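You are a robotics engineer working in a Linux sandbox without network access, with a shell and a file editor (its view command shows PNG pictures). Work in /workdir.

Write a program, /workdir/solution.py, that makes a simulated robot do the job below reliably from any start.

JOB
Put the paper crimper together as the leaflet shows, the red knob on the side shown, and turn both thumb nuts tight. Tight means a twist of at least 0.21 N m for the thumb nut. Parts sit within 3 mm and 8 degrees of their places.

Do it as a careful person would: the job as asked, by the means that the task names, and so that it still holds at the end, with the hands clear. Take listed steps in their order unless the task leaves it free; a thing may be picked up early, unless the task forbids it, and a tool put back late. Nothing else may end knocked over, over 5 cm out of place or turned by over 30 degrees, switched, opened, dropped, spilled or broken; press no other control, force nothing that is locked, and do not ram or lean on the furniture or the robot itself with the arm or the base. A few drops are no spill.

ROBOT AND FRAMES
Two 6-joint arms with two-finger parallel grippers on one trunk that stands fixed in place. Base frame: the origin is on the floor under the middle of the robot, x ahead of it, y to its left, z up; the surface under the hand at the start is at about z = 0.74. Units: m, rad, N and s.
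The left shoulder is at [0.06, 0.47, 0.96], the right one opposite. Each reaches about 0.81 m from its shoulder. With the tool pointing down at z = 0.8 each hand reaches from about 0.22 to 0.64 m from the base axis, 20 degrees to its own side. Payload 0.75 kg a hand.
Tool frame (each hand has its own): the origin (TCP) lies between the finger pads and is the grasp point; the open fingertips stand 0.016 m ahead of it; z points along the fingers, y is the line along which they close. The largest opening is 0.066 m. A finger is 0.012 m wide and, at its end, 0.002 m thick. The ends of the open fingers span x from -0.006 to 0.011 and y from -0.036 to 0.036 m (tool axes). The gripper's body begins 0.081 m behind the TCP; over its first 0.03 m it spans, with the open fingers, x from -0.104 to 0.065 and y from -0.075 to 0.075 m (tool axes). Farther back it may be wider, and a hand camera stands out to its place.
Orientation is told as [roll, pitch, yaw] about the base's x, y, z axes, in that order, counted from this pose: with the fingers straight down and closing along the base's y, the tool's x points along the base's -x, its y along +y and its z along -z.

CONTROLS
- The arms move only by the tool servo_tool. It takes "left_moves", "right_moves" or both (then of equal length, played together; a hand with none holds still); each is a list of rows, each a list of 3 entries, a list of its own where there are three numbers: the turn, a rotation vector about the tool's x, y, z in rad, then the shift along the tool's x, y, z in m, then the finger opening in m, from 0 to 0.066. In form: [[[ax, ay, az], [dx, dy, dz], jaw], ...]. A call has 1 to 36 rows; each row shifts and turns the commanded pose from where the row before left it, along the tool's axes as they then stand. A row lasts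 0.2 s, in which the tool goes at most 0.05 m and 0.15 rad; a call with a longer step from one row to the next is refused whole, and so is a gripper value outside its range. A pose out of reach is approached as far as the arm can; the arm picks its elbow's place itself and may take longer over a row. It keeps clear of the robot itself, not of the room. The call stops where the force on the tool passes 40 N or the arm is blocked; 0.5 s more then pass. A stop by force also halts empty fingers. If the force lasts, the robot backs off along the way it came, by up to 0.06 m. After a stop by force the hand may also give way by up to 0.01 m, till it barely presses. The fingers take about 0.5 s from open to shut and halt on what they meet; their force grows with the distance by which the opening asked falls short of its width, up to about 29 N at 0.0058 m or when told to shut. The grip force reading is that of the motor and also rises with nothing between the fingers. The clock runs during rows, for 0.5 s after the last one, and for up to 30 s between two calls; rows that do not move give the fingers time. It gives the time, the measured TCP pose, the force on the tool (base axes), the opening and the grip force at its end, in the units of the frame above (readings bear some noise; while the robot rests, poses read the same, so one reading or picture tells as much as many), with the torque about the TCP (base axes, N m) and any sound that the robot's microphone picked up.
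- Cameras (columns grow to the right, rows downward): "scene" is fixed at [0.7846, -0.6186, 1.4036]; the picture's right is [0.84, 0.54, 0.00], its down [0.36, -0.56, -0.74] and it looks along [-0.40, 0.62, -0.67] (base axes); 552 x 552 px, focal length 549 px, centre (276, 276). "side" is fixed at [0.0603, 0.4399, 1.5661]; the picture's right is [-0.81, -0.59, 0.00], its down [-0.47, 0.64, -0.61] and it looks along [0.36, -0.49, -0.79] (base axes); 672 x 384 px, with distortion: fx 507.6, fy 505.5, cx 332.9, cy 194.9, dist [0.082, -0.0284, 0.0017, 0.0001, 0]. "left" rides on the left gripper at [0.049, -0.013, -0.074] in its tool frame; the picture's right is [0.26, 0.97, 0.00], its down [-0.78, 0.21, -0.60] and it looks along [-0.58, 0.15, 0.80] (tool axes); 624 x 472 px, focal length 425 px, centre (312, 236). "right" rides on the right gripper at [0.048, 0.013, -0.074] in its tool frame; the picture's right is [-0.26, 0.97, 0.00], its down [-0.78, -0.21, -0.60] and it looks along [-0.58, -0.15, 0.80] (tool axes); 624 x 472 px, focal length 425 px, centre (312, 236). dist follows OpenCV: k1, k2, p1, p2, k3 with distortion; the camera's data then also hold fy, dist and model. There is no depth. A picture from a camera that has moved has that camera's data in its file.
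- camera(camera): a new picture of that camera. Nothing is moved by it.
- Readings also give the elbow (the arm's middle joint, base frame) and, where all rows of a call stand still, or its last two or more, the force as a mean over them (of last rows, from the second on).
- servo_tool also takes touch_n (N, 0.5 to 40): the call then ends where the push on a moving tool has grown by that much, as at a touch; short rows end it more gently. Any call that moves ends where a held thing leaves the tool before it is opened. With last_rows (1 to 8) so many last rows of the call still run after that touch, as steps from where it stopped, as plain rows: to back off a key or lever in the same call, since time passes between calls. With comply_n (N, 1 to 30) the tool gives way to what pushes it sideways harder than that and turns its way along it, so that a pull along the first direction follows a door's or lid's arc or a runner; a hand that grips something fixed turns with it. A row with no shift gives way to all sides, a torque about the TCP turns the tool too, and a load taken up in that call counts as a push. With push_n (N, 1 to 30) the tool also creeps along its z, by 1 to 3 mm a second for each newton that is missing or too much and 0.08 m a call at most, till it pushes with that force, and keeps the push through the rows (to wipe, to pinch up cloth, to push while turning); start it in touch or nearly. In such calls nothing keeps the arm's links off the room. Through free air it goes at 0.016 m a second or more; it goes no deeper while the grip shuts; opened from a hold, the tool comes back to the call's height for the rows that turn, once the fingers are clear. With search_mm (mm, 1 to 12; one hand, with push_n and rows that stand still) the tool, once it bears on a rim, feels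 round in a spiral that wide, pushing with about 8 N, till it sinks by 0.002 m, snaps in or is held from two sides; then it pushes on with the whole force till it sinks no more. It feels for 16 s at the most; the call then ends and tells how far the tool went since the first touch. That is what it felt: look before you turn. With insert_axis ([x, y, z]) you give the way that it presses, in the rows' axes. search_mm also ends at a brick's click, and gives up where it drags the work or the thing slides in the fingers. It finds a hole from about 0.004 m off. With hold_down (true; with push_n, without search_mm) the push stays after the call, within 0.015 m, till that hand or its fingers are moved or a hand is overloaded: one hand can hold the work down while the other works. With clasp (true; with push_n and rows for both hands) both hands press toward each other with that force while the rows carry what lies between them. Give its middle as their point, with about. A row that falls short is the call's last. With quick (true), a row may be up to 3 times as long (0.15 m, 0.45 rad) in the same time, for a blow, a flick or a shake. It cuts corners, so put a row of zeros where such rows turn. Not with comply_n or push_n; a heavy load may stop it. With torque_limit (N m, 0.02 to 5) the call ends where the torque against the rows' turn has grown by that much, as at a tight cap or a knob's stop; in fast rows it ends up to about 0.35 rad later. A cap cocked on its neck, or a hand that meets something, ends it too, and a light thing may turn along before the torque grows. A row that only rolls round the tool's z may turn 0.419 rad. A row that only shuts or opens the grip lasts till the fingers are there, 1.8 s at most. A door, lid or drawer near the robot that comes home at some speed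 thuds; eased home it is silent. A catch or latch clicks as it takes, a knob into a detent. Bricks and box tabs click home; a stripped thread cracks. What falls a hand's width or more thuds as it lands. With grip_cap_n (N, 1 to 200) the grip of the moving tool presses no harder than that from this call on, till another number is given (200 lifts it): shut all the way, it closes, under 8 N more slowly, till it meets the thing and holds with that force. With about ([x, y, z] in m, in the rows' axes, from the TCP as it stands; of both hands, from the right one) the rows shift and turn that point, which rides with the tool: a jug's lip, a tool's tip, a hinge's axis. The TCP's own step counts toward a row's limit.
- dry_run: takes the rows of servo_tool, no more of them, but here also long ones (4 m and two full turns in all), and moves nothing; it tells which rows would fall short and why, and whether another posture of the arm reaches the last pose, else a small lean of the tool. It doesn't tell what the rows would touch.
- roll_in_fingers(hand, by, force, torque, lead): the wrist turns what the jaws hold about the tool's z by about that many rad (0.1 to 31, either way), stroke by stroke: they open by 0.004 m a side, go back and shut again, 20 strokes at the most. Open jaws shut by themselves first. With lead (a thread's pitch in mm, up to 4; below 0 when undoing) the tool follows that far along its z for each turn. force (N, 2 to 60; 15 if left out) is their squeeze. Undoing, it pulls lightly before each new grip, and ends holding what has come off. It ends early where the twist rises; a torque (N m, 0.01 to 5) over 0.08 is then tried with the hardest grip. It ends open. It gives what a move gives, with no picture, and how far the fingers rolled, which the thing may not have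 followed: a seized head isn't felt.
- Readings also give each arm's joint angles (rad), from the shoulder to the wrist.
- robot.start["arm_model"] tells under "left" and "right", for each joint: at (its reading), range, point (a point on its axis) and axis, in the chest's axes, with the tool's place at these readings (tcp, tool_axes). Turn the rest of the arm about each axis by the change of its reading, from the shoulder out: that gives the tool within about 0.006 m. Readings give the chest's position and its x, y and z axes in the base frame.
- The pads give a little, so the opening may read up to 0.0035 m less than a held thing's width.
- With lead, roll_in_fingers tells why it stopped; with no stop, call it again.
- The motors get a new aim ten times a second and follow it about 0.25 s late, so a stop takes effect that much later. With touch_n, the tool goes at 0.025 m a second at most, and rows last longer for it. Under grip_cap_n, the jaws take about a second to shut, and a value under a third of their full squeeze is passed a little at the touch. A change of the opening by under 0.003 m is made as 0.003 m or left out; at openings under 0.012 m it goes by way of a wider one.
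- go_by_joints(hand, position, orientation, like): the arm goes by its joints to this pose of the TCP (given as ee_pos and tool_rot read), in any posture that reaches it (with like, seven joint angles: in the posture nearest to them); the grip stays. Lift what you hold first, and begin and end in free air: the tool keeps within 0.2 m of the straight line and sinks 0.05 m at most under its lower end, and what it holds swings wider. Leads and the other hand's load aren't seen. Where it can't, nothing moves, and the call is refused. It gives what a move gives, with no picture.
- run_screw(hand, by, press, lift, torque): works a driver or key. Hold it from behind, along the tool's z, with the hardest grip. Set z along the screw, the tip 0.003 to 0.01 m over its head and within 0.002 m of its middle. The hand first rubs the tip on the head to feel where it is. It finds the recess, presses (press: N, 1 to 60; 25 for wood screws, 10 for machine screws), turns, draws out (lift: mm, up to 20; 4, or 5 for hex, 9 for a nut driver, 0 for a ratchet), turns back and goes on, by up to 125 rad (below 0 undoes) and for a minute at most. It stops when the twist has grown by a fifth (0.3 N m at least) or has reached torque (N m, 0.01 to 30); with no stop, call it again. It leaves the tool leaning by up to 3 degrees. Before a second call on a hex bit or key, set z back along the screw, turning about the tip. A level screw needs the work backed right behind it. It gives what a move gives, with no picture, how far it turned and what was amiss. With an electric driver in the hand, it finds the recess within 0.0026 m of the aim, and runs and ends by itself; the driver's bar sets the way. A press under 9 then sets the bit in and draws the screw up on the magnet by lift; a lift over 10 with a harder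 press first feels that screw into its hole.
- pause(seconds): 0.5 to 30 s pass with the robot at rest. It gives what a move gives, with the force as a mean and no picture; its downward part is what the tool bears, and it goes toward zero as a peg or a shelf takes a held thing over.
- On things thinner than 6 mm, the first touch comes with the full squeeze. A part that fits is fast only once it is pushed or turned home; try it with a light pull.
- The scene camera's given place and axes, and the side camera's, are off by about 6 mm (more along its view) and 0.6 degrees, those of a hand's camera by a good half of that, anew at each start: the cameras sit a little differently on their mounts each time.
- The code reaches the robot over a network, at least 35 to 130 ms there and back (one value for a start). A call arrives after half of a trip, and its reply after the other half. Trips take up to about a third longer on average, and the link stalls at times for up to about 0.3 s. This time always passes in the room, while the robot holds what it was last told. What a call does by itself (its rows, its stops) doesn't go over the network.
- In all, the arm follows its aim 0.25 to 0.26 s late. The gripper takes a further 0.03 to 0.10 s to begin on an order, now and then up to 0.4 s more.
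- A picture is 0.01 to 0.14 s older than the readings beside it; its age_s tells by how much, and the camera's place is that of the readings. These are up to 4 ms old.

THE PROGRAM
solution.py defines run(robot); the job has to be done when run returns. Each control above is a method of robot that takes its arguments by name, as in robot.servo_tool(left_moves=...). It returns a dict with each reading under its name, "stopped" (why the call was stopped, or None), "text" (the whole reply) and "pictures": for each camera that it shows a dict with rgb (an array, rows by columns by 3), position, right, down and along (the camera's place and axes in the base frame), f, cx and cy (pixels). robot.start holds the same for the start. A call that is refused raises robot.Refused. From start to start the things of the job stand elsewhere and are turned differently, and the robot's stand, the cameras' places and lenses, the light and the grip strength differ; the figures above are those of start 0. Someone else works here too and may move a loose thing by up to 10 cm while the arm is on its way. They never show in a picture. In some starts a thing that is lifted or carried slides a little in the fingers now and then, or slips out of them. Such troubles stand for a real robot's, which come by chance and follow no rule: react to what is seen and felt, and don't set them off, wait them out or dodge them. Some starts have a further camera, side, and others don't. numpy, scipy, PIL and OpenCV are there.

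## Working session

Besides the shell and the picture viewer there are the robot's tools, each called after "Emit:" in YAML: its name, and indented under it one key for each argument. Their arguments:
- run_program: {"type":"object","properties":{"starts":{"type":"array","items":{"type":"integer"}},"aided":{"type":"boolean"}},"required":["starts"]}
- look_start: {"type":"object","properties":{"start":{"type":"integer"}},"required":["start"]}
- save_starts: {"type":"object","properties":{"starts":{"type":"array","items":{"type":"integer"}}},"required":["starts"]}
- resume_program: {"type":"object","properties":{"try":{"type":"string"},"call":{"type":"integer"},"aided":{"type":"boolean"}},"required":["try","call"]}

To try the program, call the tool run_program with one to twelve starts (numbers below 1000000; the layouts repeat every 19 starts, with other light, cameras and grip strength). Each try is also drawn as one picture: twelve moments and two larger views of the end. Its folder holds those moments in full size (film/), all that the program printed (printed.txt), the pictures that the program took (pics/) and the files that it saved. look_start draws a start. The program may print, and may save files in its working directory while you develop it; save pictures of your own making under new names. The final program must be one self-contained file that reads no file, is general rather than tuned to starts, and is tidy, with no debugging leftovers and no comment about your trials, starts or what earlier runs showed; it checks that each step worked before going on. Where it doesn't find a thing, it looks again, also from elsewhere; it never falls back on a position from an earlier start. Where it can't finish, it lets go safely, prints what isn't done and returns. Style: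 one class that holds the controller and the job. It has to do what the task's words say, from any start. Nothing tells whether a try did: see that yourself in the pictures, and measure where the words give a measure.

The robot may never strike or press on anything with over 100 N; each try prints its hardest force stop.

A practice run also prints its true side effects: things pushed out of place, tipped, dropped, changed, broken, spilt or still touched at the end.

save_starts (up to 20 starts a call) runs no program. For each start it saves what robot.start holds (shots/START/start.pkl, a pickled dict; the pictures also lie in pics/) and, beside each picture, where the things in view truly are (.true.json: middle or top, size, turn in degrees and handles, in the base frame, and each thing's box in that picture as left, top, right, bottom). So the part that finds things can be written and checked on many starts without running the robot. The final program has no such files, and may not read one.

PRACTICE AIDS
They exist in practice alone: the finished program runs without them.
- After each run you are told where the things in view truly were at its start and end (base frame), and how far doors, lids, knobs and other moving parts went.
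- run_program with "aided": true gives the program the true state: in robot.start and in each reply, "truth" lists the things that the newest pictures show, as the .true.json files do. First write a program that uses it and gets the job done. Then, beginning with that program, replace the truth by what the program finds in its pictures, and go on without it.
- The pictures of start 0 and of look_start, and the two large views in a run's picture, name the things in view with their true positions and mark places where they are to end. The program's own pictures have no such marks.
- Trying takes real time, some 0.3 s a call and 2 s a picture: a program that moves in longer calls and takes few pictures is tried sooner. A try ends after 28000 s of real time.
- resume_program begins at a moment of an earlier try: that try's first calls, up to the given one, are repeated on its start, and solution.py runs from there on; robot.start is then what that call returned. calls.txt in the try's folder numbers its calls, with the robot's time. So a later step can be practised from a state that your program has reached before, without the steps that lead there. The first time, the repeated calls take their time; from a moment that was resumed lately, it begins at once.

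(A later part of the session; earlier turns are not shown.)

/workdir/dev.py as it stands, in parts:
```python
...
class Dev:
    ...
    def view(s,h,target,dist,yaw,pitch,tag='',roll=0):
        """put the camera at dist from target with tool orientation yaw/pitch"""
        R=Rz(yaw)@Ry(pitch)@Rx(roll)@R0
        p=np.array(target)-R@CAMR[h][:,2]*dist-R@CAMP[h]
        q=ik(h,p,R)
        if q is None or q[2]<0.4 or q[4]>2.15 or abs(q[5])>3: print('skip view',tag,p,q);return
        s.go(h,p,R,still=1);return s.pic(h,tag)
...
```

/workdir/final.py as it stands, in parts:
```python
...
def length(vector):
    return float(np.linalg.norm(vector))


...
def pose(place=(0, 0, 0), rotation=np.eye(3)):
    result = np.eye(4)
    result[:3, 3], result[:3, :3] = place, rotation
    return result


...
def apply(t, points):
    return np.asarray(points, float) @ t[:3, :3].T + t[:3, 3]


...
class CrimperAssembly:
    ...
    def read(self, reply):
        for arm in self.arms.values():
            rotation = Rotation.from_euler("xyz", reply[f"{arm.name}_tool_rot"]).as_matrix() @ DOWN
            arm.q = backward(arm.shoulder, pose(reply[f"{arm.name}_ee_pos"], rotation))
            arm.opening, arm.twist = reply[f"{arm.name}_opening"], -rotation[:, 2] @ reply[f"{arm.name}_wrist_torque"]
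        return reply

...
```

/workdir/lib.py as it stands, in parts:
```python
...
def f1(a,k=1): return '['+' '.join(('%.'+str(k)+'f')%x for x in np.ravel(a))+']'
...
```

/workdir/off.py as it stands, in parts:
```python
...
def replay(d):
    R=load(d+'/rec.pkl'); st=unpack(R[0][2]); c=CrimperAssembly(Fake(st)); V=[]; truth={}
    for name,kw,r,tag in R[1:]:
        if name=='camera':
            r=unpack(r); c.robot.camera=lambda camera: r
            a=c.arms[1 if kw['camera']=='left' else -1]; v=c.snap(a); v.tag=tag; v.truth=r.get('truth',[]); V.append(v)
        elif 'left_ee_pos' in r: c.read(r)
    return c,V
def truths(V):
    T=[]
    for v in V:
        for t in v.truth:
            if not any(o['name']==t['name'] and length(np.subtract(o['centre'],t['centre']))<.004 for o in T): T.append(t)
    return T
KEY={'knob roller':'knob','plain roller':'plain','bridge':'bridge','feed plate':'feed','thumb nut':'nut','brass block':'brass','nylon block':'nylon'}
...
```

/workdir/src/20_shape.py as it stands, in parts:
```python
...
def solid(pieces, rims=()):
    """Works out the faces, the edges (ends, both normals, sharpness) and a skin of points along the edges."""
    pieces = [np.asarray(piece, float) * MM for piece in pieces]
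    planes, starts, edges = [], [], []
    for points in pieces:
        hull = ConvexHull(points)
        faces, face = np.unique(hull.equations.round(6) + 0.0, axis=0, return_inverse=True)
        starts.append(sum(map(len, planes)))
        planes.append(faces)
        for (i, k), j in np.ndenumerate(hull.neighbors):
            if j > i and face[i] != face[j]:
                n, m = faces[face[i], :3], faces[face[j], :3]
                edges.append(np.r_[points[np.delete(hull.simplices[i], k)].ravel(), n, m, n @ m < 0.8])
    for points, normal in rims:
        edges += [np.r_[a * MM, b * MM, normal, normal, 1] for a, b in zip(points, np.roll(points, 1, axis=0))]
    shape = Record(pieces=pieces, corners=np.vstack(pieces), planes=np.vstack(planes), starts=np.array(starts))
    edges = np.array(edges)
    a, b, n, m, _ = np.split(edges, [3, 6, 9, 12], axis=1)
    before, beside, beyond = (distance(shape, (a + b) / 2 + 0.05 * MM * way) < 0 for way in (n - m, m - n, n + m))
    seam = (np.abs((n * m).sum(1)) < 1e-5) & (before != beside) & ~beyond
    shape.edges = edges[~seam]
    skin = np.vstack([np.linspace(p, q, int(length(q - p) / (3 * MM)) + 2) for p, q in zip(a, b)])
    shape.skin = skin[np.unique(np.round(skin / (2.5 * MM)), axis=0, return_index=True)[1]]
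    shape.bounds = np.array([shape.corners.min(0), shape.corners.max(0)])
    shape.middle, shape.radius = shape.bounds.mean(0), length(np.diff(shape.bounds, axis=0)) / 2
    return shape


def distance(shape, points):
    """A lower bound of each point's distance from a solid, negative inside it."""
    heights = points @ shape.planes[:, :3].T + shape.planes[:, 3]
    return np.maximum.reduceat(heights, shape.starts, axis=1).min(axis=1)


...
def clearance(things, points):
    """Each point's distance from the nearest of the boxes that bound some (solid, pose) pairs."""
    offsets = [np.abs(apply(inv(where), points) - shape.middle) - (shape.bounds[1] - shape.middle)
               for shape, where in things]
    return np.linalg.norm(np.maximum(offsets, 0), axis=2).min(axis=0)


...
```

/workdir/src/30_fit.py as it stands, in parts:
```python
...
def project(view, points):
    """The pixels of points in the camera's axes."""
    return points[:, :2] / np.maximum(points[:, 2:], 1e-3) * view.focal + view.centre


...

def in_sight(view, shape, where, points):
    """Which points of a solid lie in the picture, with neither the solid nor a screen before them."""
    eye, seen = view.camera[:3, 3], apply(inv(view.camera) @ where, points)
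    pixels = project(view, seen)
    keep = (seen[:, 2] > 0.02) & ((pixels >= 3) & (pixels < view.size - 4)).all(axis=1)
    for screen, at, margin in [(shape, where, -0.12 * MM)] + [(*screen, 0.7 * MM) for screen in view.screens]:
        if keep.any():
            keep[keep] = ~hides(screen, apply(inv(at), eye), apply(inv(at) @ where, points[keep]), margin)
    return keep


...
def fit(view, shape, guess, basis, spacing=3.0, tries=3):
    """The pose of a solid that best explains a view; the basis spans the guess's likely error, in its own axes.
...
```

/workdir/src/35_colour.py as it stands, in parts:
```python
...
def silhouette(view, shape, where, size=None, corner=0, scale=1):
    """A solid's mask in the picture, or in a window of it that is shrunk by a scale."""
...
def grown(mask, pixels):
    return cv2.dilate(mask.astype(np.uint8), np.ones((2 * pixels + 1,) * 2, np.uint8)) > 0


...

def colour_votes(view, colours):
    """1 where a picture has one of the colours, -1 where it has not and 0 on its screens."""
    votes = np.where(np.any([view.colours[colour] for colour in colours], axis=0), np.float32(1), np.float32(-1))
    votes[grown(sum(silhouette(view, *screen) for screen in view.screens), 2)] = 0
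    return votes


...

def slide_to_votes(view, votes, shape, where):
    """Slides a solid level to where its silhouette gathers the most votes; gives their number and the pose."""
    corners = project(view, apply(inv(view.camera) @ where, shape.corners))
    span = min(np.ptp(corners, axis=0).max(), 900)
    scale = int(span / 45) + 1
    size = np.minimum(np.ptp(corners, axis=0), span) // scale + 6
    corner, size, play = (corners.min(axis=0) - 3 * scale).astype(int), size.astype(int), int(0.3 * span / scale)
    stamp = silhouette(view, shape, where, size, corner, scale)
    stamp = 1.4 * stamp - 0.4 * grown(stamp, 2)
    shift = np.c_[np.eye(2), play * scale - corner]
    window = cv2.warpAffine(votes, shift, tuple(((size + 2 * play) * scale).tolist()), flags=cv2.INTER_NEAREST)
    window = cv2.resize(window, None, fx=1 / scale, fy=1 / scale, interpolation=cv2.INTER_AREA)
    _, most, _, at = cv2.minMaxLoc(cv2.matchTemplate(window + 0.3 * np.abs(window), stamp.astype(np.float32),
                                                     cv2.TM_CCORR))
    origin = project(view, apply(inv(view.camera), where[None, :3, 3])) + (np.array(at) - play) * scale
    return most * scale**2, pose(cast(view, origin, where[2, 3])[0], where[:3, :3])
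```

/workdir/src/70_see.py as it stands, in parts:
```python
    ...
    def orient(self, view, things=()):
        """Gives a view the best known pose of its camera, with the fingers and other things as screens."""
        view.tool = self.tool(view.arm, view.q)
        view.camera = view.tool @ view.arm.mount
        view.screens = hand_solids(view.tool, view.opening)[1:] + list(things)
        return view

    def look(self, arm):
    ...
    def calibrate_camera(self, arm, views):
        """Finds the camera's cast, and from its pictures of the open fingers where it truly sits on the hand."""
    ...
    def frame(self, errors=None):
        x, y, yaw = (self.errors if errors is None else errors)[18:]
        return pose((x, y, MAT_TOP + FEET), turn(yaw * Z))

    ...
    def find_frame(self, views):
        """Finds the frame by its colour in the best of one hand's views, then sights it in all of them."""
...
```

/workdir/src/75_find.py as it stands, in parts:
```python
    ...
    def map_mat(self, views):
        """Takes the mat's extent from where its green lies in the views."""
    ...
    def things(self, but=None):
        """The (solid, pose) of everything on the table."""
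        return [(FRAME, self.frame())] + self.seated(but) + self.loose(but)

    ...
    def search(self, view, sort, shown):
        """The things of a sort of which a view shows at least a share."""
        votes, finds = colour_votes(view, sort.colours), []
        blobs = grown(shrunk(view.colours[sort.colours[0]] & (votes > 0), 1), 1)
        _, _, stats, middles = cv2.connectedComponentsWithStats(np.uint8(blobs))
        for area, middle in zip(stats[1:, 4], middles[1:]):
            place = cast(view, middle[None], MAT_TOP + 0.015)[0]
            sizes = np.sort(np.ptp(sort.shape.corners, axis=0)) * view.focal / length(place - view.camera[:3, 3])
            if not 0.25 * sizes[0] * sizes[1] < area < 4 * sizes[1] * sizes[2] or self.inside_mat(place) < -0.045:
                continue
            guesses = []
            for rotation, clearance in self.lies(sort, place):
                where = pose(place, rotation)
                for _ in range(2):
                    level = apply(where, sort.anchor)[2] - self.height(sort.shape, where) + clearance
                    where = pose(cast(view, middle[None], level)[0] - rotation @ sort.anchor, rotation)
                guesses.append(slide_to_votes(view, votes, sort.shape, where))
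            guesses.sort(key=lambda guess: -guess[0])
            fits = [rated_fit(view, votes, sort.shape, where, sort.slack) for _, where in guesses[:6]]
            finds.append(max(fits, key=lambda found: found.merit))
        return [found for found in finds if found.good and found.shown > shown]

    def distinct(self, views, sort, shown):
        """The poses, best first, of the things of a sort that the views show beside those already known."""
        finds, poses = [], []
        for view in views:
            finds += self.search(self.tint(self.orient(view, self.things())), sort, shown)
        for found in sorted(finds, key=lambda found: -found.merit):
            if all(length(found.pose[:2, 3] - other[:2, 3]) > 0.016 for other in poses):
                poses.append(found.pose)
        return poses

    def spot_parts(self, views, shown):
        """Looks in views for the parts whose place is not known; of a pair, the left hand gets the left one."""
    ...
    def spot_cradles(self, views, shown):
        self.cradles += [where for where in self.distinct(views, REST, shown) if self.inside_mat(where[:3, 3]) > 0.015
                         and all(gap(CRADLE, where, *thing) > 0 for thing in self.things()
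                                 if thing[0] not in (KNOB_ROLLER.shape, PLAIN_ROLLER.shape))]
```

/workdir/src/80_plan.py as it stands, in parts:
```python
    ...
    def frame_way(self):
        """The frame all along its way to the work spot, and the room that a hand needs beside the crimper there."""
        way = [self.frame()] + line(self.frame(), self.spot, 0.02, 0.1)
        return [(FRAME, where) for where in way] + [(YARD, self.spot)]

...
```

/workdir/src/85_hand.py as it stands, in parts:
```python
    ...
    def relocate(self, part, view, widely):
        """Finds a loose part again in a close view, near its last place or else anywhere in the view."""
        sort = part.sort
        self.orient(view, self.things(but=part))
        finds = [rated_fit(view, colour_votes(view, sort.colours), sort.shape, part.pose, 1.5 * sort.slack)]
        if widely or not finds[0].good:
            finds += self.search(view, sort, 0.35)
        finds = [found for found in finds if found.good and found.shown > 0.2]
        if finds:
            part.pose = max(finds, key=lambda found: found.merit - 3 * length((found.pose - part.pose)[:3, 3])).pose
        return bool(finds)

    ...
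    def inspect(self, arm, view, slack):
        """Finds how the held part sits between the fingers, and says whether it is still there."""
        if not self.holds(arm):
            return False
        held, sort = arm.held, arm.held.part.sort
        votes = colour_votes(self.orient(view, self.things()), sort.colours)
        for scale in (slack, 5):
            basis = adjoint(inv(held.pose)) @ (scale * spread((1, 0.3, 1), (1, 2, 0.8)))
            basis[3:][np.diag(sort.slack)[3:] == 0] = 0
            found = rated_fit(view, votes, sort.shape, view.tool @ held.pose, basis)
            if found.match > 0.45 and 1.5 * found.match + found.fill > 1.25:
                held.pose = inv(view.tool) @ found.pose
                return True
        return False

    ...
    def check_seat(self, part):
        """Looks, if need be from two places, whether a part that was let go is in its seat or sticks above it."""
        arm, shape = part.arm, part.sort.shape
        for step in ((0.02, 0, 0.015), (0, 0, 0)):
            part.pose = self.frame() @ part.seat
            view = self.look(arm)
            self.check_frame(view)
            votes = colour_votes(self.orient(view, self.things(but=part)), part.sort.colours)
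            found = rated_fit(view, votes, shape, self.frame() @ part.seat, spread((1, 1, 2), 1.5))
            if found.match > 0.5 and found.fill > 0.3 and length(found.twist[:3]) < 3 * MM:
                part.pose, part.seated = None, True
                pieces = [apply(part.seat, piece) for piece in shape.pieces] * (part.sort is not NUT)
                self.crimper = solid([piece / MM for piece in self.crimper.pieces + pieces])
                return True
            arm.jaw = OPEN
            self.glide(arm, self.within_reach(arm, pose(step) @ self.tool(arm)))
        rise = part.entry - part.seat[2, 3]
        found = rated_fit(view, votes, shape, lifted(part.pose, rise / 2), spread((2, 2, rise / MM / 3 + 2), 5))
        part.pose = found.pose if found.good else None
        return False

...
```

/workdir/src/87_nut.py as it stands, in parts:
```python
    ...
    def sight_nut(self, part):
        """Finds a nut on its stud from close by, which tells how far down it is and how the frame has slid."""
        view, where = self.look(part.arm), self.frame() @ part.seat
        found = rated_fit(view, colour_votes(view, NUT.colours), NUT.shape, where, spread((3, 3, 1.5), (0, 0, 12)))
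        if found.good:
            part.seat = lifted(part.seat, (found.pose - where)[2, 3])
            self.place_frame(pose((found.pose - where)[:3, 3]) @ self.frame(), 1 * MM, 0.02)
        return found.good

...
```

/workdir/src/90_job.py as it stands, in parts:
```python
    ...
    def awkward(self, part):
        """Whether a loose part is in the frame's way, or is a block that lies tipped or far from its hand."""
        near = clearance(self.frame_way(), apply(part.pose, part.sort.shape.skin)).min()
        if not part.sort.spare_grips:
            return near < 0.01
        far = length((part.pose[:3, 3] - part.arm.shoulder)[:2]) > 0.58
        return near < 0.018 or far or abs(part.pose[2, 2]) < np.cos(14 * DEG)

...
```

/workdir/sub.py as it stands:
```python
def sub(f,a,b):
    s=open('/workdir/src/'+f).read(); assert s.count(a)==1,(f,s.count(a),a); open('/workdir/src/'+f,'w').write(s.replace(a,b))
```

```bash
cd /workdir && ./lg 3 . | grep -v -e 'sight_frame' -e set_jaw | head -120
```

```text
/workdir/runs/033_start3
   3     5  glide l [240 340 980] -> True [1.6 -1.6 -0.2][-0.4 -0.4 -0.2]
   5     7  glide l [240 100 980] -> True [0.1 -1.2 -0.4][-0.0 -0.0 -0.1]
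   7    10  glide l [360 170 950] -> True [0.5 0.1 -0.5][0.0 0.0 -0.1]
   9    13  glide l [420 400 970] -> True [0.8 1.6 -0.4][-0.1 -0.0 -0.1]
  11    14  glide l [450 240 960] -> True [0.5 -1.0 -1.3][0.4 0.2 -0.0]
  12    14 sweep l ->  
  12    14 find_frame  -> True 
  13    27  travel l [240 420 1000] -> True [2.2 0.6 1.0][-0.2 -0.6 0.1]
  15    29  glide r [240 -340 980] -> True [0.9 0.3 1.3][0.4 -0.3 0.2]
  17    32  glide r [240 -100 980] -> True [1.7 0.2 -2.1][0.3 -0.0 0.1]
  19    34  glide r [360 -170 950] -> True [-0.6 1.3 -2.2][0.1 -0.1 0.2]
  21    37  glide r [420 -400 970] -> True [0.6 -0.1 0.2][0.1 -0.0 0.0]
  23    39  glide r [450 -240 960] -> True [1.1 1.1 -1.1][-0.1 0.1 -0.1]
  24    39 sweep r ->  
  24    39 find_frame  -> True 
  24    39 CHECKPOINT shift
  24    39 >shift nylon.r
  24    39  plan l nylon.r   -> plan c0.14 lean 14>15 at [287 90 757] 
  24    39  plan r nylon.r   -> plan c0.04 lean 7>5 at [287 90 757] 
  24    39  >take r nylon.r  
  24    39    plan r nylon.r   -> plan c0.04 lean 7>5 at [287 90 757] 
  25    72    travel r [285 84 831] -> True [1.9 -0.6 -0.7][-0.0 -0.2 -0.0]
  26    72    relocate nylon.r  -> True [285.5 90.0 755.7][0.2 -0.3 65.9]
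  26    72    plan r nylon.r   -> plan c0.04 lean 5>5 at [285 90 756] 
  26    72   hover r nylon.r   -> plan c0.04 lean 5>5 at [285 90 756] 
  27    76    glide r [286 91 786] -> True [0.9 1.5 -1.1][0.1 -0.2 0.1]
  28    76    relocate nylon.r  -> True [285.5 90.0 755.4][-1.6 -1.5 64.9]
  29    78    glide r [286 92 770] -> True [0.9 0.1 -1.1][0.3 -0.2 -0.1]
  29    78    settle r [286 92 770] 0.0012 -> True [0.9 0.1 -1.1][0.3 -0.2 -0.1]
  29    78   close_in r nylon.r plan c0.04 lean 5>5 at [285 90 756] -> True 
  31    80   glide r [286 93 806] -> True [0.1 -0.1 0.1][0.2 -0.1 0.0]
  32    80   inspect r  2.5000 -> True [4.5 0.0 14.9][-0.0 -175.3 1.2]
  32    80     fit m0.77 n359 [0.2 0.0 0.4][0.8 -0.3 0.1] f0.98 s0.81
  32    80  take r nylon.r   -> plan c0.04 lean 5>5 at [285 90 756] 
  32    80  >put_down r
  33    84   travel r [311 -117 794] -> True [0.4 -0.8 0.0][0.1 0.1 -0.0]
  34    84   inspect r  1.5000 -> True [4.5 0.0 14.9][-0.3 -174.7 1.8]
  34    84     fit m0.74 n359 [-0.0 -0.0 0.0][0.4 0.6 0.2] f0.97 s0.81
  35    86   glide r [311 -117 774] -> True [-0.7 0.1 -0.8][0.1 -0.3 0.3]
  35    86   settle r [311 -117 774] 0.0015 -> True [-0.7 0.1 -0.8][0.1 -0.3 0.3]
  37    88    glide r [310 -122 823] -> True [0.2 1.1 1.0][0.2 0.0 -0.2]
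  37    88   let_go r 0.0317 0.0500 -> None 
  39    89   relocate nylon.r  -> True [310.5 -120.3 757.3][-0.0 -0.3 59.6]
  39    89  put_down r -> None 
  39    89 shift nylon.r -> True [484.0 73.2 -0.3]
  39    89 CHECKPOINT shift
  39    89 >shift brass.r
  39    89  plan l brass.r   -> plan c0.57 lean 18>35 at [304 -21 758] 
  39    89  plan r brass.r   -> plan c-0.01 lean 2>0 at [304 -21 758] 
  39    89  >take r brass.r  
  39    89    plan r brass.r   -> plan c-0.01 lean 2>0 at [304 -21 758] 
  40    93    travel r [309 -21 833] -> True [1.3 1.8 0.5][-0.1 -0.0 0.1]
  41    93    relocate brass.r  -> True [303.4 -20.7 757.3][1.3 0.1 28.9]
  41    93    plan r brass.r   -> plan c-0.01 lean 1>0 at [303 -21 757] 
  41    93   hover r brass.r   -> plan c-0.01 lean 1>0 at [303 -21 757] 
  42    96    glide r [307 -20 789] -> True [0.2 -0.3 -1.5][-0.2 -0.1 0.0]
  43    96    relocate brass.r  -> True [303.5 -20.5 756.9][-0.3 -0.5 28.6]
  44    97    glide r [307 -19 771] -> True [0.2 0.1 -1.1][-0.0 -0.1 0.1]
  44    97    settle r [307 -19 771] 0.0012 -> True [0.2 0.1 -1.1][-0.0 -0.1 0.1]
  44    97   close_in r brass.r plan c-0.01 lean 1>0 at [303 -21 757] -> True 
  46   100   glide r [306 -19 807] -> True [0.7 -0.2 0.7][0.0 -0.0 0.0]
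  47   100   inspect r  2.5000 -> True [2.5 -0.4 16.6][0.0 179.7 1.4]
  47   100     fit m0.74 n357 [0.4 -0.4 -1.4][-0.9 -0.3 0.0] f0.96 s0.84
  47   100  take r brass.r   -> plan c-0.01 lean 1>0 at [303 -21 757] 
  47   100  >put_down r
  48   102   travel r [372 -179 796] -> True [-0.2 -1.9 -0.3][-0.0 0.1 0.1]
  49   102   inspect r  1.5000 -> True [3.0 -0.1 17.7][-0.0 179.6 0.7]
  49   102     fit m0.75 n358 [-0.5 0.3 -1.1][0.5 -0.1 -0.0] f0.94 s0.85
  50   104   glide r [373 -178 777] -> True [-1.4 1.3 0.0][0.0 -0.1 0.2]
  51   105   settle r [373 -178 777] 0.0015 -> True [-0.3 0.6 0.4][0.2 -0.1 0.3]
  53   108    glide r [373 -179 827] -> True [0.5 -0.8 1.1][-0.1 -0.0 0.0]
  53   108   let_go r 0.0320 0.0500 -> None 
  55   108   relocate brass.r  -> True [370.1 -180.4 758.0][-1.3 -0.7 29.6]
  55   108  put_down r -> None 
  55   108 shift brass.r -> True [484.0 73.2 -0.3]
  55   108 CHECKPOINT shift
  55   108 >shift knob.r
  55   108  plan l knob.r   -> None 
  55   108  plan r knob.r   -> None 
  55   108 shift knob.r -> False [484.0 73.2 -0.3]
  55   108 CHECKPOINT shift
  55   108 >shift knob.r
  55   108  plan l knob.r   -> None 
  55   108  plan r knob.r   -> None 
  55   108 shift knob.r -> False [484.0 73.2 -0.3]
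  55   108 CHECKPOINT shift
  55   108 >shift knob.r
  55   108  plan l knob.r   -> None 
  55   108  plan r knob.r   -> None 
  55   108 shift knob.r -> False [484.0 73.2 -0.3]
  55   108 CHECKPOINT install
  55   108 >install feed.l
  55   108  CHECKPOINT shift
  55   108  >shift knob.r
  55   108   plan l knob.r   -> None 
  55   108   plan r knob.r   -> None 
  55   108  shift knob.r -> False [484.0 73.2 -0.3]
  55   108  CHECKPOINT shift
  55   108  >shift knob.r
  55   108   plan l knob.r   -> None 
  55   108   plan r knob.r   -> None 
  55   108  shift knob.r -> False [484.0 73.2 -0.3]
  55   108  CHECKPOINT shift
  55   108  >shift knob.r
  55   108   plan l knob.r   -> None 
  55   108   plan r knob.r   -> None 
  55   108  shift knob.r -> False [484.0 73.2 -0.3]
  55   108  CHECKPOINT draw_frame
  55   108  >draw_frame [415 5 750]
  56   113   travel r [240 -420 1000] -> True [-1.1 1.3 1.2][0.1 0.0 0.1]
  58   118   travel l [484 128 888] -> True [0.1 0.6 -4.0][0.1 0.2 0.0]
  61   120   settle l [485 127 888] 0.0015 -> False [1.1 0.2 1.5][-0.2 -0.1 0.2]
  62   122   glide l [485 127 808] -> True [-0.0 1.1 -2.4][-0.0 0.1 0.2]
  63   123   settle l [485 127 808] 0.0015 -> True [0.3 0.8 -0.2][-0.0 0.1 0.1]
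  65   127   glide l [415 59 808] -> True [-8.1 -8.6 -0.2][-0.5 0.3 -1.3]
  67   129   glide l [407 50 808] -> True [-11.3 -9.7 -0.1][-0.5 0.1 -1.6]
  71   133    glide l [416 58 888] -> True [0.4 -0.1 1.2][0.0 0.0 -0.1]
  71   133   let_go l 0.0660 0.0800 -> None 
  72   133  draw_frame [415 5 750] -> None [417.4 5.6 0.0]
```

```bash
cd /workdir && ./lg 3 '>draw_frame' | grep -v -e set_jaw | tail -n +12 | head -90; ./lg 6 . | grep -n -e '>install' -e 'install ' -e check_seat -e 'lower' -e '!!'  | head -50
```

```text
  68   129   sight_frame  -> m0.78 n1114 [-0.1 -0.3 0.3][-0.0 0.0 0.1] 
  71   133    glide l [416 58 888] -> True [0.4 -0.1 1.2][0.0 0.0 -0.1]
  71   133   let_go l 0.0660 0.0800 -> None 
  72   133   sight_frame  -> m0.84 n1031 [-1.4 -1.0 -0.2][0.0 0.0 -0.3] 
  72   133  draw_frame [415 5 750] -> None [417.4 5.6 0.0]
  72   133  plan l feed.l   -> plan c-0.01 lean 2>0 at [457 384 760] 
  72   133  >take l feed.l  
  72   133    plan l feed.l   -> plan c-0.01 lean 2>0 at [457 384 760] 
  73   138    travel l [455 379 832] -> True [0.8 -1.8 -1.9][0.2 0.1 -0.0]
  74   138    relocate feed.l  -> True [456.4 383.5 761.7][0.3 -0.0 -0.4]
  74   138    plan l feed.l   -> plan c-0.01 lean 0>0 at [456 383 762] 
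  74   138   hover l feed.l   -> plan c-0.01 lean 0>0 at [456 383 762] 
  75   141    glide l [456 380 788] -> True [0.6 -0.6 0.4][0.2 0.2 -0.2]
  76   141    relocate feed.l  -> True [456.6 383.4 761.1][0.1 0.1 -0.5]
  77   142    glide l [457 380 773] -> True [-2.9 1.2 -2.6][0.2 0.6 -0.1]
  79   144    settle l [457 380 773] 0.0012 -> True [-0.0 0.1 0.6][-0.2 0.0 0.3]
  79   144   close_in l feed.l plan c-0.01 lean 0>0 at [456 383 762] -> True 
  81   147   glide l [455 380 807] -> True [-0.4 1.2 0.5][0.0 -0.1 -0.1]
  82   147   inspect l  2.5000 -> True [3.3 -0.0 11.4][127.4 127.0 0.5]
  82   147     fit m0.89 n472 [-0.0 0.3 -0.0][-0.3 0.2 0.2] f0.99 s0.75
  82   147  take l feed.l   -> plan c-0.01 lean 0>0 at [456 383 762] 
  82   147  >insert feed.l [0 0 0]
  83   153    travel l [363 2 829] -> True [-0.1 0.7 -1.9][0.2 0.2 -0.3]
  84   153    inspect l  1.2000 -> True [3.2 -0.0 11.5][127.3 127.0 0.9]
  84   153      fit m0.89 n473 [0.0 -0.0 -0.1][-0.3 0.1 -0.1] f0.97 s0.27
  84   153    sight_frame  -> m0.85 n174 [-0.2 -0.0 0.2][-0.0 -0.0 -0.1] 
  85   154    glide l [363 2 821] -> True [-0.3 0.6 -1.3][0.1 0.0 -0.1]
  86   155    settle l [363 2 820] 0.0008 -> True [-0.5 0.3 -1.1][0.1 0.0 -0.0]
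  86   155   line_up feed.l [0 0 0] -> True 
  87   156    glide l [363 2 807] -> True [-0.5 0.6 -2.3][0.1 0.0 0.1]
  88   157   lower feed.l [0 0 0] -> True 
  90   160    glide l [363 1 886] -> True [-0.8 -0.4 1.7][0.1 0.2 -0.1]
  90   160   let_go l 0.0478 0.0791 -> None 
  91   160    sight_frame  -> m0.90 n396 [-0.1 0.2 0.1][-0.0 0.0 0.1] 
  92   162    glide l [384 1 900] -> True [-1.1 -0.4 -1.9][0.3 0.1 0.1]
  93   162    sight_frame  -> m0.88 n489 [0.2 -0.2 0.2][-0.0 -0.0 0.0] 
  94   163    glide l [385 2 901] -> True [-0.4 0.4 0.1][-0.1 -0.0 0.0]
  94   163   check_seat feed.l -> False 
  94   163     fit m0.98 n275 [0.6 -0.5 0.1][0.5 0.2 -0.1] f0.00 s0.00 m0.97 n222 [0.6 -0.2 0.4][0.5 0.5 -0.3] f0.00 s0.00
  94   163  insert feed.l [0 0 0] -> False 
  94   163  plan l feed.l   -> plan c-0.00 lean 1>0 at [364 5 796] 
  94   163  >take l feed.l  
  94   163    plan l feed.l   -> plan c-0.00 lean 1>0 at [364 5 796] 
  95   165    travel l [365 0 868] -> True [-1.3 -0.1 -1.4][0.3 0.0 -0.0]
  96   165    relocate feed.l  -> False [363.9 5.3 796.3][1.1 0.8 -0.2]
  96   165   hover l feed.l   -> None 
  96   165  take l feed.l   -> None 
  97   170   travel l [240 420 1000] -> True [-0.6 -0.1 -0.3][-0.1 -0.1 0.0]
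  99   172   glide l [240 340 980] -> True [1.6 -1.0 0.4][-0.1 -0.2 -0.1]
 101   174   glide l [240 100 980] -> True [2.0 -3.0 1.2][-0.2 -0.0 -0.1]
 103   177   glide l [360 170 950] -> True [0.4 -0.6 -1.5][0.2 -0.0 -0.1]
 105   180   glide l [420 400 970] -> True [-1.3 -0.5 0.2][-0.0 -0.1 0.2]
 107   182   glide l [450 240 960] -> True [2.4 -0.9 -0.9][0.2 -0.0 -0.1]
 108   182  sweep l 0 ->  
 108   182  plan l feed.l   -> None 
 108   182  CHECKPOINT shift
 108   182  >shift feed.l
 108   182   plan l feed.l   -> None 
 108   182   plan r feed.l   -> None 
 108   182  shift feed.l -> False [417.3 5.7 0.1]
 108   182  >take l feed.l  
 108   182    plan l feed.l   -> None 
 108   182   hover l feed.l   -> None 
 108   182  take l feed.l   -> None 
 108   182  plan l feed.l   -> None 
 108   182  CHECKPOINT shift
 108   182  >shift feed.l
 108   182   plan l feed.l   -> None 
 108   182   plan r feed.l   -> None 
 108   182  shift feed.l -> False [417.3 5.7 0.1]
 108   182  >take l feed.l  
 108   182    plan l feed.l   -> None 
 108   182   hover l feed.l   -> None 
 108   182  take l feed.l   -> None 
 108   182  plan l feed.l   -> None 
 108   182  CHECKPOINT shift
 108   182  >shift feed.l
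 108   182   plan l feed.l   -> None 
 108   182   plan r feed.l   -> None 
 108   182  shift feed.l -> False [417.3 5.7 0.1]
 108   182  >take l feed.l  
 108   182    plan l feed.l   -> None 
 108   182   hover l feed.l   -> None 
 108   182  take l feed.l   -> None 
 108   182  plan l feed.l   -> None 
 108   182  CHECKPOINT shift
 108   182  >shift feed.l
 108   182   plan l feed.l   -> None 
 108   182   plan r feed.l   -> None 
 108   182  shift feed.l -> False [417.3 5.7 0.1]
64:  43    90 >install feed.l
110:  76   142   lower feed.l [0 0 0] -> True 
117:  81   146   check_seat feed.l -> True 
120:  81   146 install feed.l -> None [436.4 -15.6 -0.8]
122:  81   146 >install knob.r
154: 101   175   lower knob.r [0 0 0] -> True 
159: 104   178   check_seat knob.r -> True 
162: 104   178 install knob.r -> None [436.3 -15.7 -0.8]
164: 104   178 >install brass.l
196: 124   211   lower brass.l [0 0 0] -> True 
201: 127   214   check_seat brass.l -> True 
204: 127   214 install brass.l -> None [436.6 -16.0 -1.0]
206: 127   214 >install brass.r
237: 147   241   lower brass.r [0 0 0] -> True 
244: 152   245   check_seat brass.r -> True 
247: 152   245 install brass.r -> None [436.5 -16.0 -1.0]
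249: 152   245 >install plain.r
278: 168   266   lower plain.r [0 0 0] -> True 
286: 174   271   check_seat plain.r -> False 
```

```bash
cd /workdir && ./lg 6 '>install brass.r' | grep -v -e set_jaw | sed -n '22,120p'; cat t_find.py
```

```text
 139   233    inspect r  1.2000 -> True [3.7 -0.1 15.7][0.0 -179.8 -0.4]
 139   233      fit m0.65 n330 [-0.0 -0.1 -0.3][-0.3 1.1 -0.1] f0.87 s0.36
 139   233    sight_frame  -> m0.82 n296 [0.1 0.3 0.3][0.0 -0.0 -0.1] 
 140   234    glide r [439 -74 873] -> True [-0.7 1.6 1.0][0.2 -0.1 -0.1]
 142   236    settle r [439 -74 872] 0.0008 -> False [1.2 -0.2 0.0][-0.1 -0.1 0.1]
 142   236   line_up brass.r [0 0 0] -> True 
 143   237    glide r [439 -74 858] -> True [-0.2 -0.2 -1.9][-0.1 0.2 -0.1]
 144   238    glide r [439 -74 847] -> True [-0.1 0.3 -1.2][-0.2 0.3 -0.1]
 145   239    glide r [439 -74 837] -> True [-0.3 0.5 -2.1][0.1 0.1 0.3]
 146   240    glide r [439 -74 826] -> True [-0.4 -0.1 -1.8][0.0 -0.1 0.2]
 147   241   lower brass.r [0 0 0] -> True 
 149   244    glide r [439 -75 896] -> True [1.2 -0.4 0.9][-0.3 -0.2 -0.3]
 149   244   let_go r 0.0269 0.0697 -> None 
 150   244    sight_frame  -> m0.76 n367 [0.2 0.0 0.4][0.0 -0.0 -0.0] 
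 151   245    glide r [458 -74 909] -> True [0.4 0.3 -0.0][-0.1 0.1 0.1]
 152   245    sight_frame  -> m0.83 n259 [-0.1 0.1 -0.1][-0.0 0.0 0.0] 
 152   245   check_seat brass.r -> True 
 152   245     fit m0.55 n126 [0.4 0.3 0.5][0.2 0.2 -0.1] f0.00 s0.01 m0.84 n89 [0.3 -0.7 0.2][-0.2 0.1 0.0] f0.32 s0.02
 152   245  insert brass.r [0 0 0] -> True 
 152   245 install brass.r -> None [436.5 -16.0 -1.0]
 152   245 CHECKPOINT install
 152   245 >install plain.r
 152   245  plan r plain.r   -> plan c0.05 lean 8>8 at [626 -281 762] 
 152   245  >take r plain.r  
 152   245    plan r plain.r   -> plan c0.05 lean 8>8 at [626 -281 762] 
 153   249    travel r [617 -284 831] -> True [-0.2 0.6 -1.4][-0.1 0.0 0.0]
 154   249    relocate plain.r  -> True [605.4 -279.6 775.2][-0.5 0.0 0.6]
 154   249    plan r plain.r   -> plan c0.04 lean 1>8 at [605 -280 775] 
 154   249   hover r plain.r   -> plan c0.04 lean 1>8 at [605 -280 775] 
 155   251    glide r [605 -283 812] -> True [0.2 -0.4 -1.7][0.0 0.4 -0.2]
 156   251    relocate plain.r  -> True [605.1 -279.3 775.3][-0.3 0.0 0.6]
 157   253    glide r [605 -283 784] -> True [-0.9 0.4 -2.3][-0.2 0.4 0.0]
 159   255    settle r [605 -283 784] 0.0012 -> True [-0.3 0.5 0.7][-0.0 0.1 0.1]
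 159   255   close_in r plain.r plan c0.04 lean 1>8 at [605 -280 775] -> True 
 161   257   glide r [605 -283 819] -> True [0.9 1.1 4.8][0.3 -0.3 0.1]
 162   257   inspect r  2.5000 -> True [3.6 0.0 8.5][-126.9 -127.0 0.6]
 162   257     fit m0.79 n382 [0.0 -0.2 -0.1][0.6 0.0 -0.0] f0.93 s0.66
 162   257  take r plain.r   -> plan c0.04 lean 1>8 at [605 -280 775] 
 162   257  >insert plain.r [0 0 0]
 163   261    travel r [435 -20 872] -> True [1.6 -1.0 2.1][0.2 -0.2 -0.1]
 164   261    inspect r  1.2000 -> True [2.6 -0.3 9.6][-127.5 -126.9 0.2]
 164   261      fit m0.78 n399 [-0.3 -0.9 -1.1][-0.4 0.0 0.3] f0.93 s0.17
 164   261    sight_frame  -> m0.82 n262 [-0.2 -0.2 -0.6][-0.0 0.1 0.0] 
 165   263    glide r [435 -19 865] -> True [-0.1 -0.6 0.8][0.1 -0.1 -0.2]
 165   263    settle r [435 -19 864] 0.0008 -> True [-0.1 -0.6 -0.2][0.1 -0.1 -0.2]
 165   263   line_up plain.r [0 0 0] -> True 
 166   264    glide r [435 -19 850] -> True [-0.1 0.8 1.5][0.2 -0.1 0.2]
 167   265    glide r [435 -19 840] -> True [-0.2 1.1 1.8][0.1 -0.0 0.2]
 168   266    glide r [435 -19 830] -> True [-0.4 0.6 0.3][0.1 -0.1 -0.1]
 168   266   lower plain.r [0 0 0] -> True 
 170   269    glide r [428 -19 883] -> True [1.2 -0.5 1.3][-0.0 0.1 -0.2]
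 170   269   let_go r 0.0363 0.0544 -> None 
 171   269    sight_frame  -> m0.73 n223 [-0.0 0.1 -0.1][-0.0 0.0 0.0] 
 172   270    glide r [446 -19 897] -> True [0.3 -1.4 -0.6][-0.1 0.0 0.1]
 173   270    sight_frame  -> m0.81 n317 [-0.1 -0.6 -0.0][-0.1 0.0 -0.0] 
 174   271    glide r [445 -18 898] -> True [-1.4 -0.1 1.3][0.0 -0.1 -0.0]
 174   271   check_seat plain.r -> False 
 174   271     fit m0.58 n299 [-0.1 -0.6 0.8][-0.7 0.1 -0.3] f0.00 s0.00 m0.73 n276 [-0.3 -0.1 1.7][-0.6 0.2 -0.3] f0.00 s0.00
 174   271  insert plain.r [0 0 0] -> False 
 175   277   travel r [240 -420 1000] -> True [-0.1 0.4 -0.5][0.2 -0.0 -0.3]
 177   278   glide r [240 -340 980] -> True [1.5 2.2 0.3][0.1 0.0 0.0]
 179   281   glide r [240 -100 980] -> True [-0.3 0.6 -1.8][-0.2 -0.3 0.2]
 181   283   glide r [360 -170 950] -> True [1.1 -0.0 -0.2][0.0 -0.1 0.1]
 183   286   glide r [420 -400 970] -> True [0.7 -0.9 -0.4][-0.0 0.1 0.0]
 185   288   glide r [450 -240 960] -> True [1.4 1.9 0.1][-0.4 0.1 0.2]
 186   288  sweep r 0 ->  
 187   294   travel r [240 -420 1000] -> True [-0.2 -0.2 1.2][-0.0 0.1 -0.1]
 189   296   glide l [240 340 980] -> True [2.6 -2.1 1.7][-0.1 -0.3 -0.1]
 191   298   glide l [240 100 980] -> True [1.2 -2.0 -0.0][0.0 0.3 0.2]
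 193   300   glide l [360 170 950] -> True [0.2 -0.8 1.5][-0.4 -0.2 -0.3]
 195   303   glide l [420 400 970] -> True [-1.0 -0.9 0.5][0.0 0.1 -0.2]
 197   304   glide l [450 240 960] -> True [1.1 -0.7 0.9][0.1 0.1 0.1]
 198   304  sweep l 0 ->  
 199   314   travel l [240 420 1000] -> True [-0.8 -0.4 0.5][-0.1 0.2 -0.1]
 201   317   glide r [290 -290 980] -> True [0.5 2.3 0.1][0.1 0.0 -0.2]
 203   319   glide r [290 -50 980] -> True [0.1 1.3 -1.1][-0.1 -0.1 0.3]
 205   321   glide r [410 -120 950] -> True [0.4 -2.1 -2.7][0.1 0.2 0.2]
 207   324   glide r [470 -350 970] -> True [0.1 0.1 0.9][0.1 0.2 0.1]
 209   325   glide r [500 -190 960] -> True [2.0 1.0 -0.9][-0.3 -0.1 0.0]
 210   325  sweep r 0.0500 ->  
 211   331   travel r [240 -420 1000] -> True [0.9 -1.0 1.0][-0.1 -0.1 0.1]
 213   333   glide l [290 290 980] -> True [0.9 -1.4 1.1][-0.1 -0.1 0.2]
 215   335   glide l [290 50 980] -> True [1.0 -0.4 0.6][-0.0 0.3 -0.0]
 217   338   glide l [410 120 950] -> True [1.4 -1.4 1.0][-0.2 -0.2 -0.1]
 219   340   glide l [470 350 970] -> True [0.6 -0.7 -2.2][0.2 0.4 -0.3]
 221   342   glide l [500 190 960] -> True [0.7 -0.4 0.1][0.3 0.1 -0.1]
 222   342  sweep l 0.0500 ->  
 223   351   travel l [240 420 1000] -> True [-0.6 -2.2 0.9][-0.0 0.2 0.2]
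 225   353   glide r [210 -370 980] -> True [-0.2 2.2 -1.2][0.2 -0.0 0.2]
 227   355   glide r [210 -130 980] -> True [-0.4 1.3 -1.4][-0.2 -0.2 0.3]
 229   358   glide r [330 -200 950] -> True [-0.9 -0.3 -1.3][0.1 0.1 0.2]
 231   360   glide r [390 -430 970] -> True [1.4 -0.7 0.4][-0.0 -0.0 0.2]
 233   362   glide r [420 -270 960] -> True [0.3 0.8 -0.7][-0.2 -0.0 0.5]
 234   362  sweep r -0.0300 ->  
 234   362  plan r plain.r   -> plan c0.20 lean 16>16 at [493 -7 778] 
 234   362  >take r plain.r  
 234   362    plan r plain.r   -> plan c0.20 lean 16>16 at [493 -7 778] 
 236   373    travel r [494 -29 844] -> True [0.7 0.4 -2.3][-0.0 0.2 -0.3]
 237   373    relocate plain.r  -> False [493.4 -6.6 778.2][0.1 0.0 0.2]
from off import *
for n in sys.argv[1:]:
    d='runs/013_start'+n
    c,V=replay(d); T=truths(V); t0=time.time()
    S=[v for v in V if v.tag=='survey']
    for a in c.arms.values():
        vs=[v for v in S if v.arm is a]; c.calibrate_camera(a,vs)
        if not c.find_frame(vs): print('NO FRAME')
    c.map_mat(S); t1=time.time(); c.spot_parts(S); c.cradles=c.distinct(S,REST,.3)
    f=[t for t in T if 'frame' in t['name']][0]['centre']; W=pose([f[0]+.0175,f[1],.749])@inv(c.frame())
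    txt=''
    for p in c.parts:
        if p.pose is None: txt+=' %s:LOST'%KEY[p.sort.name]; continue
        x=apply(W@p.pose,(0,-.015*(p.sort is KNOB_ROLLER),0))
        e,t=min(((length(x-t['centre']),t) for t in T if KEY[p.sort.name] in t['name']),key=lambda z:z[0])
        txt+=' %s:%.0f'%(KEY[p.sort.name],e*1000)
        if p.sort in(BRASS,NYLON):
            tl=np.degrees(np.arccos(abs(p.pose[2,2])))
            if t['tilt'] or tl>8: txt+='(%d/%d)'%(tl,t['tilt'])
    print(n,f1((c.errors[18:]-[f[0]+.0175,f[1],0])*1000,0),f1(c.mat.half*2000,0),txt,'cr',len(c.cradles),'%.0f+%.0fs'%(t1-t0,time.time()-t1))
    pickle.dump({k:v for k,v in c.__dict__.items() if k!='robot'},open(d+'/state.pkl','wb'))
```

```bash
cd /workdir && cat > t_find.py <<'EOF'
from off import *
for n in sys.argv[1:]:
    d='runs/013_start'+n
    c,V=replay(d); T=truths(V); t0=time.time()
    S=[v for v in V if v.tag=='survey']
    for a in c.arms.values():
        vs=[v for v in S if v.arm is a]; c.calibrate_camera(a,vs)
        if not c.find_frame(vs): print('NO FRAME')
    c.map_mat(S); t1=time.time(); c.spot_parts(S,.6); c.spot_cradles(S,.3)
    f=[t for t in T if 'frame' in t['name']][0]['centre']; W=pose([f[0]+.0175,f[1],.749])@inv(c.frame())
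    txt=''
    for p in c.parts:
        if p.pose is None: txt+=' %s:LOST'%KEY[p.sort.name]; continue
        x=apply(W@p.pose,(0,-.015*(p.sort is KNOB_ROLLER),0))
        e,t=min(((length(x-t['centre']),t) for t in T if KEY[p.sort.name] in t['name']),key=lambda z:z[0])
        txt+=' %s:%.0f'%(KEY[p.sort.name][:3],e*1000)
        if p.sort in(BRASS,NYLON):
            tl=np.degrees(np.arccos(abs(p.pose[2,2])))
            if t['tilt'] or tl>8: txt+='(%d/%d)'%(tl,t['tilt'])
    print(n,f1((c.errors[18:]-[f[0]+.0175,f[1],0])*1000,0),txt,'cr',len(c.cradles),'%.0f+%.0fs'%(t1-t0,time.time()-t1),flush=True)
    pickle.dump({k:v for k,v in c.__dict__.items() if k!='robot'},open(d+'/state.pkl','wb'))
EOF
(./py t_find.py 1 4 5 7 8 9 > /tmp/a.txt & ./py t_find.py 10 12 13 17 18 6 > /tmp/b.txt; wait; cat /tmp/a.txt /tmp/b.txt)
cat > e.py <<'EOF'
from sub import sub
sub('20_shape.py','''    shape.middle, shape.radius =''','''    cloud = np.random.default_rng(0).uniform(*shape.bounds, (1000, 3))
    shape.core = cloud[distance(shape, cloud) < 0]
    shape.middle, shape.radius =''')
sub('20_shape.py','''"""Works out the faces, the edges (ends, both normals, sharpness) and a skin of points along the edges."""''','''"""Works out the faces, the edges (ends, both normals, sharpness), points on them (skin) and inside (core)."""''')
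sub('30_fit.py','''def in_sight(view, shape, where, points):
    """Which points of a solid lie in the picture, with neither the solid nor a screen before them."""''','''def in_sight(view, where, points, shapes=()):
    """Which points at a pose lie in the picture, with neither a screen nor a solid at that pose before them."""''')
sub('30_fit.py','''    for screen, at, margin in [(shape, where, -0.12 * MM)] + [(*screen, 0.7 * MM) for screen in view.screens]:''','''    screens = [(shape, where, -0.12 * MM) for shape in shapes] + [(*screen, 0.7 * MM) for screen in view.screens]
    for screen, at, margin in screens:''')
sub('30_fit.py','in_sight(view, shape, where, points)\n    return','in_sight(view, where, points, [shape])\n    return')
s=open('src/35_colour.py').read()
a=s.index('def colour_votes'); b=s.index('def slide_to_votes')
s=s[:a]+'''def coloured(view, sort):
    return np.any([view.colours[colour] for colour in sort.colours], axis=0)


def rated_fit(view, sort, guess, slack):
    """A fit, also rated by how much of it is shown and by how far its colours fill that, but not its surround."""
    found, colour = fit(view, sort.shape, guess, slack, spacing=2.0), coloured(view, sort)
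    inside = silhouette(view, sort.shape, found.pose) > 0
    about = grown(inside, 3 + int(0.12 * np.sqrt(inside.sum()))) & ~grown(inside, 2) & view.unscreened
    shown = in_sight(view, found.pose, sort.shape.core)
    u, v = project(view, apply(inv(view.camera) @ found.pose, sort.shape.core[shown])).round().astype(int).T
    found.fill, halo = (hits.sum() / (len(hits) + 5) for hits in (colour[v, u], colour[about]))
    found.shown, found.good = shown.mean(), found.match > 0.5 and 1.5 * found.match + found.fill - halo > 1.4
    found.merit += found.fill - halo + 0.4 * found.shown
    return found


'''+s[b:]
open('src/35_colour.py','w').write(s)
sub('70_see.py','''[1:] + list(things)
''','''[1:] + list(things)
        view.unscreened = ~grown(sum(silhouette(view, *screen) for screen in view.screens), 2)
''')
sub('75_find.py','''        votes, finds = colour_votes(view, sort.colours), []
''','''        votes, finds = np.where(coloured(view, sort), np.float32(1), np.float32(-1)) * view.unscreened, []
''')
sub('75_find.py','rated_fit(view, votes, sort.shape, where, sort.slack)','rated_fit(view, sort, where, sort.slack)')
sub('85_hand.py','rated_fit(view, colour_votes(view, sort.colours), sort.shape, part.pose,','rated_fit(view, sort, part.pose,')
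sub('85_hand.py','''        votes = colour_votes(self.orient(view, self.things()), sort.colours)
''','''        self.orient(view, self.things())
''')
sub('85_hand.py','rated_fit(view, votes, sort.shape, view.tool','rated_fit(view, sort, view.tool')
sub('85_hand.py','''            votes = colour_votes(self.orient(view, self.things(but=part)), part.sort.colours)
            found = rated_fit(view, votes, shape, self.frame()''','''            self.orient(view, self.things(but=part))
            found = rated_fit(view, part.sort, self.frame()''')
sub('85_hand.py','rated_fit(view, votes, shape, lifted','rated_fit(view, part.sort, lifted')
sub('87_nut.py','rated_fit(view, colour_votes(view, NUT.colours), NUT.shape, where','rated_fit(view, NUT, where')
sub('90_job.py','''        near = clearance(self.frame_way(), apply(part.pose, part.sort.shape.skin)).min()
        if not part.sort.spare_grips:
            return near < 0.01
        far = length((part.pose[:3, 3] - part.arm.shoulder)[:2]) > 0.58
        return near < 0.018 or far''','''        skin = apply(part.pose, part.sort.shape.skin)
        if not part.sort.spare_grips:
            return clearance(self.frame_way()[:-1], skin).min() < 0.01
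        far = length((part.pose[:3, 3] - part.arm.shoulder)[:2]) > 0.58
        return clearance(self.frame_way(), skin).min() < 0.018 or far''')
EOF
./py e.py; grep -n colour_votes src/*; (./py t_find.py 1 4 5 7 8 9 > /tmp/a.txt & ./py t_find.py 10 12 13 17 18 6 > /tmp/b.txt; wait; echo; cat /tmp/a.txt /tmp/b.txt)
```

```text
1 [7 6 11]  fee:3 kno:4 bra:2 bra:2 pla:33 nyl:1 nyl:1 bri:6 nut:1 nut:4 cr 3 11+52s
4 [8 -2 -5]  fee:3 kno:1 bra:1 bra:2(19/29) pla:3 nyl:1 nyl:3(32/30) bri:5 nut:1 nut:2 cr 4 11+36s
5 [-4 8 16]  fee:2 kno:2 bra:2 bra:2(88/90) pla:1 nyl:1 nyl:1 bri:2 nut:0 nut:1 cr 4 13+49s
7 [37 32 -6]  fee:56 kno:38 bra:56 bra:40 pla:21 nyl:53(89/90) nyl:53 bri:55 nut:56 nut:40 cr 9 10+75s
8 [-1 2 -1]  fee:2 kno:2 bra:1 bra:2 pla:3 nyl:1(41/44) nyl:2 bri:1 nut:1 nut:3 cr 4 8+47s
9 [-2 4 9]  fee:2 kno:3 bra:1 bra:1(89/90) pla:3 nyl:3(20/29) nyl:1 bri:3 nut:0 nut:2 cr 4 9+42s
10 [18 -13 -25]  fee:4 kno:1 bra:1 bra:1 pla:4 nyl:20 nyl:19 bri:3 nut:31 nut:1 cr 6 10+61s
12 [4 4 11]  fee:3 kno:4 bra:2 bra:2 pla:1 nyl:1 nyl:2 bri:3 nut:1 nut:5 cr 4 11+41s
13 [-3 2 5]  fee:2 kno:2 bra:2(20/19) bra:1 pla:1 nyl:2 nyl:1 bri:2 nut:2 nut:1 cr 4 10+40s
17 [0 1 3]  fee:2 kno:2 bra:1 bra:3(86/90) pla:4 nyl:1 nyl:2(89/90) bri:2 nut:2 nut:4 cr 4 10+45s
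18 [-5 1 -3]  fee:3 kno:2 bra:1(19/22) bra:2 pla:2 nyl:2 nyl:2 bri:2 nut:1 nut:2 cr 4 12+34s
6 [-3 5 12]  fee:3 kno:1 bra:2 bra:2 pla:26 nyl:1 nyl:1 bri:2 nut:1 nut:2 cr 4 11+38s
Still running in the background as job /tmp/bash_jobs.1000/5983a6763b1f (pid 5170).
```

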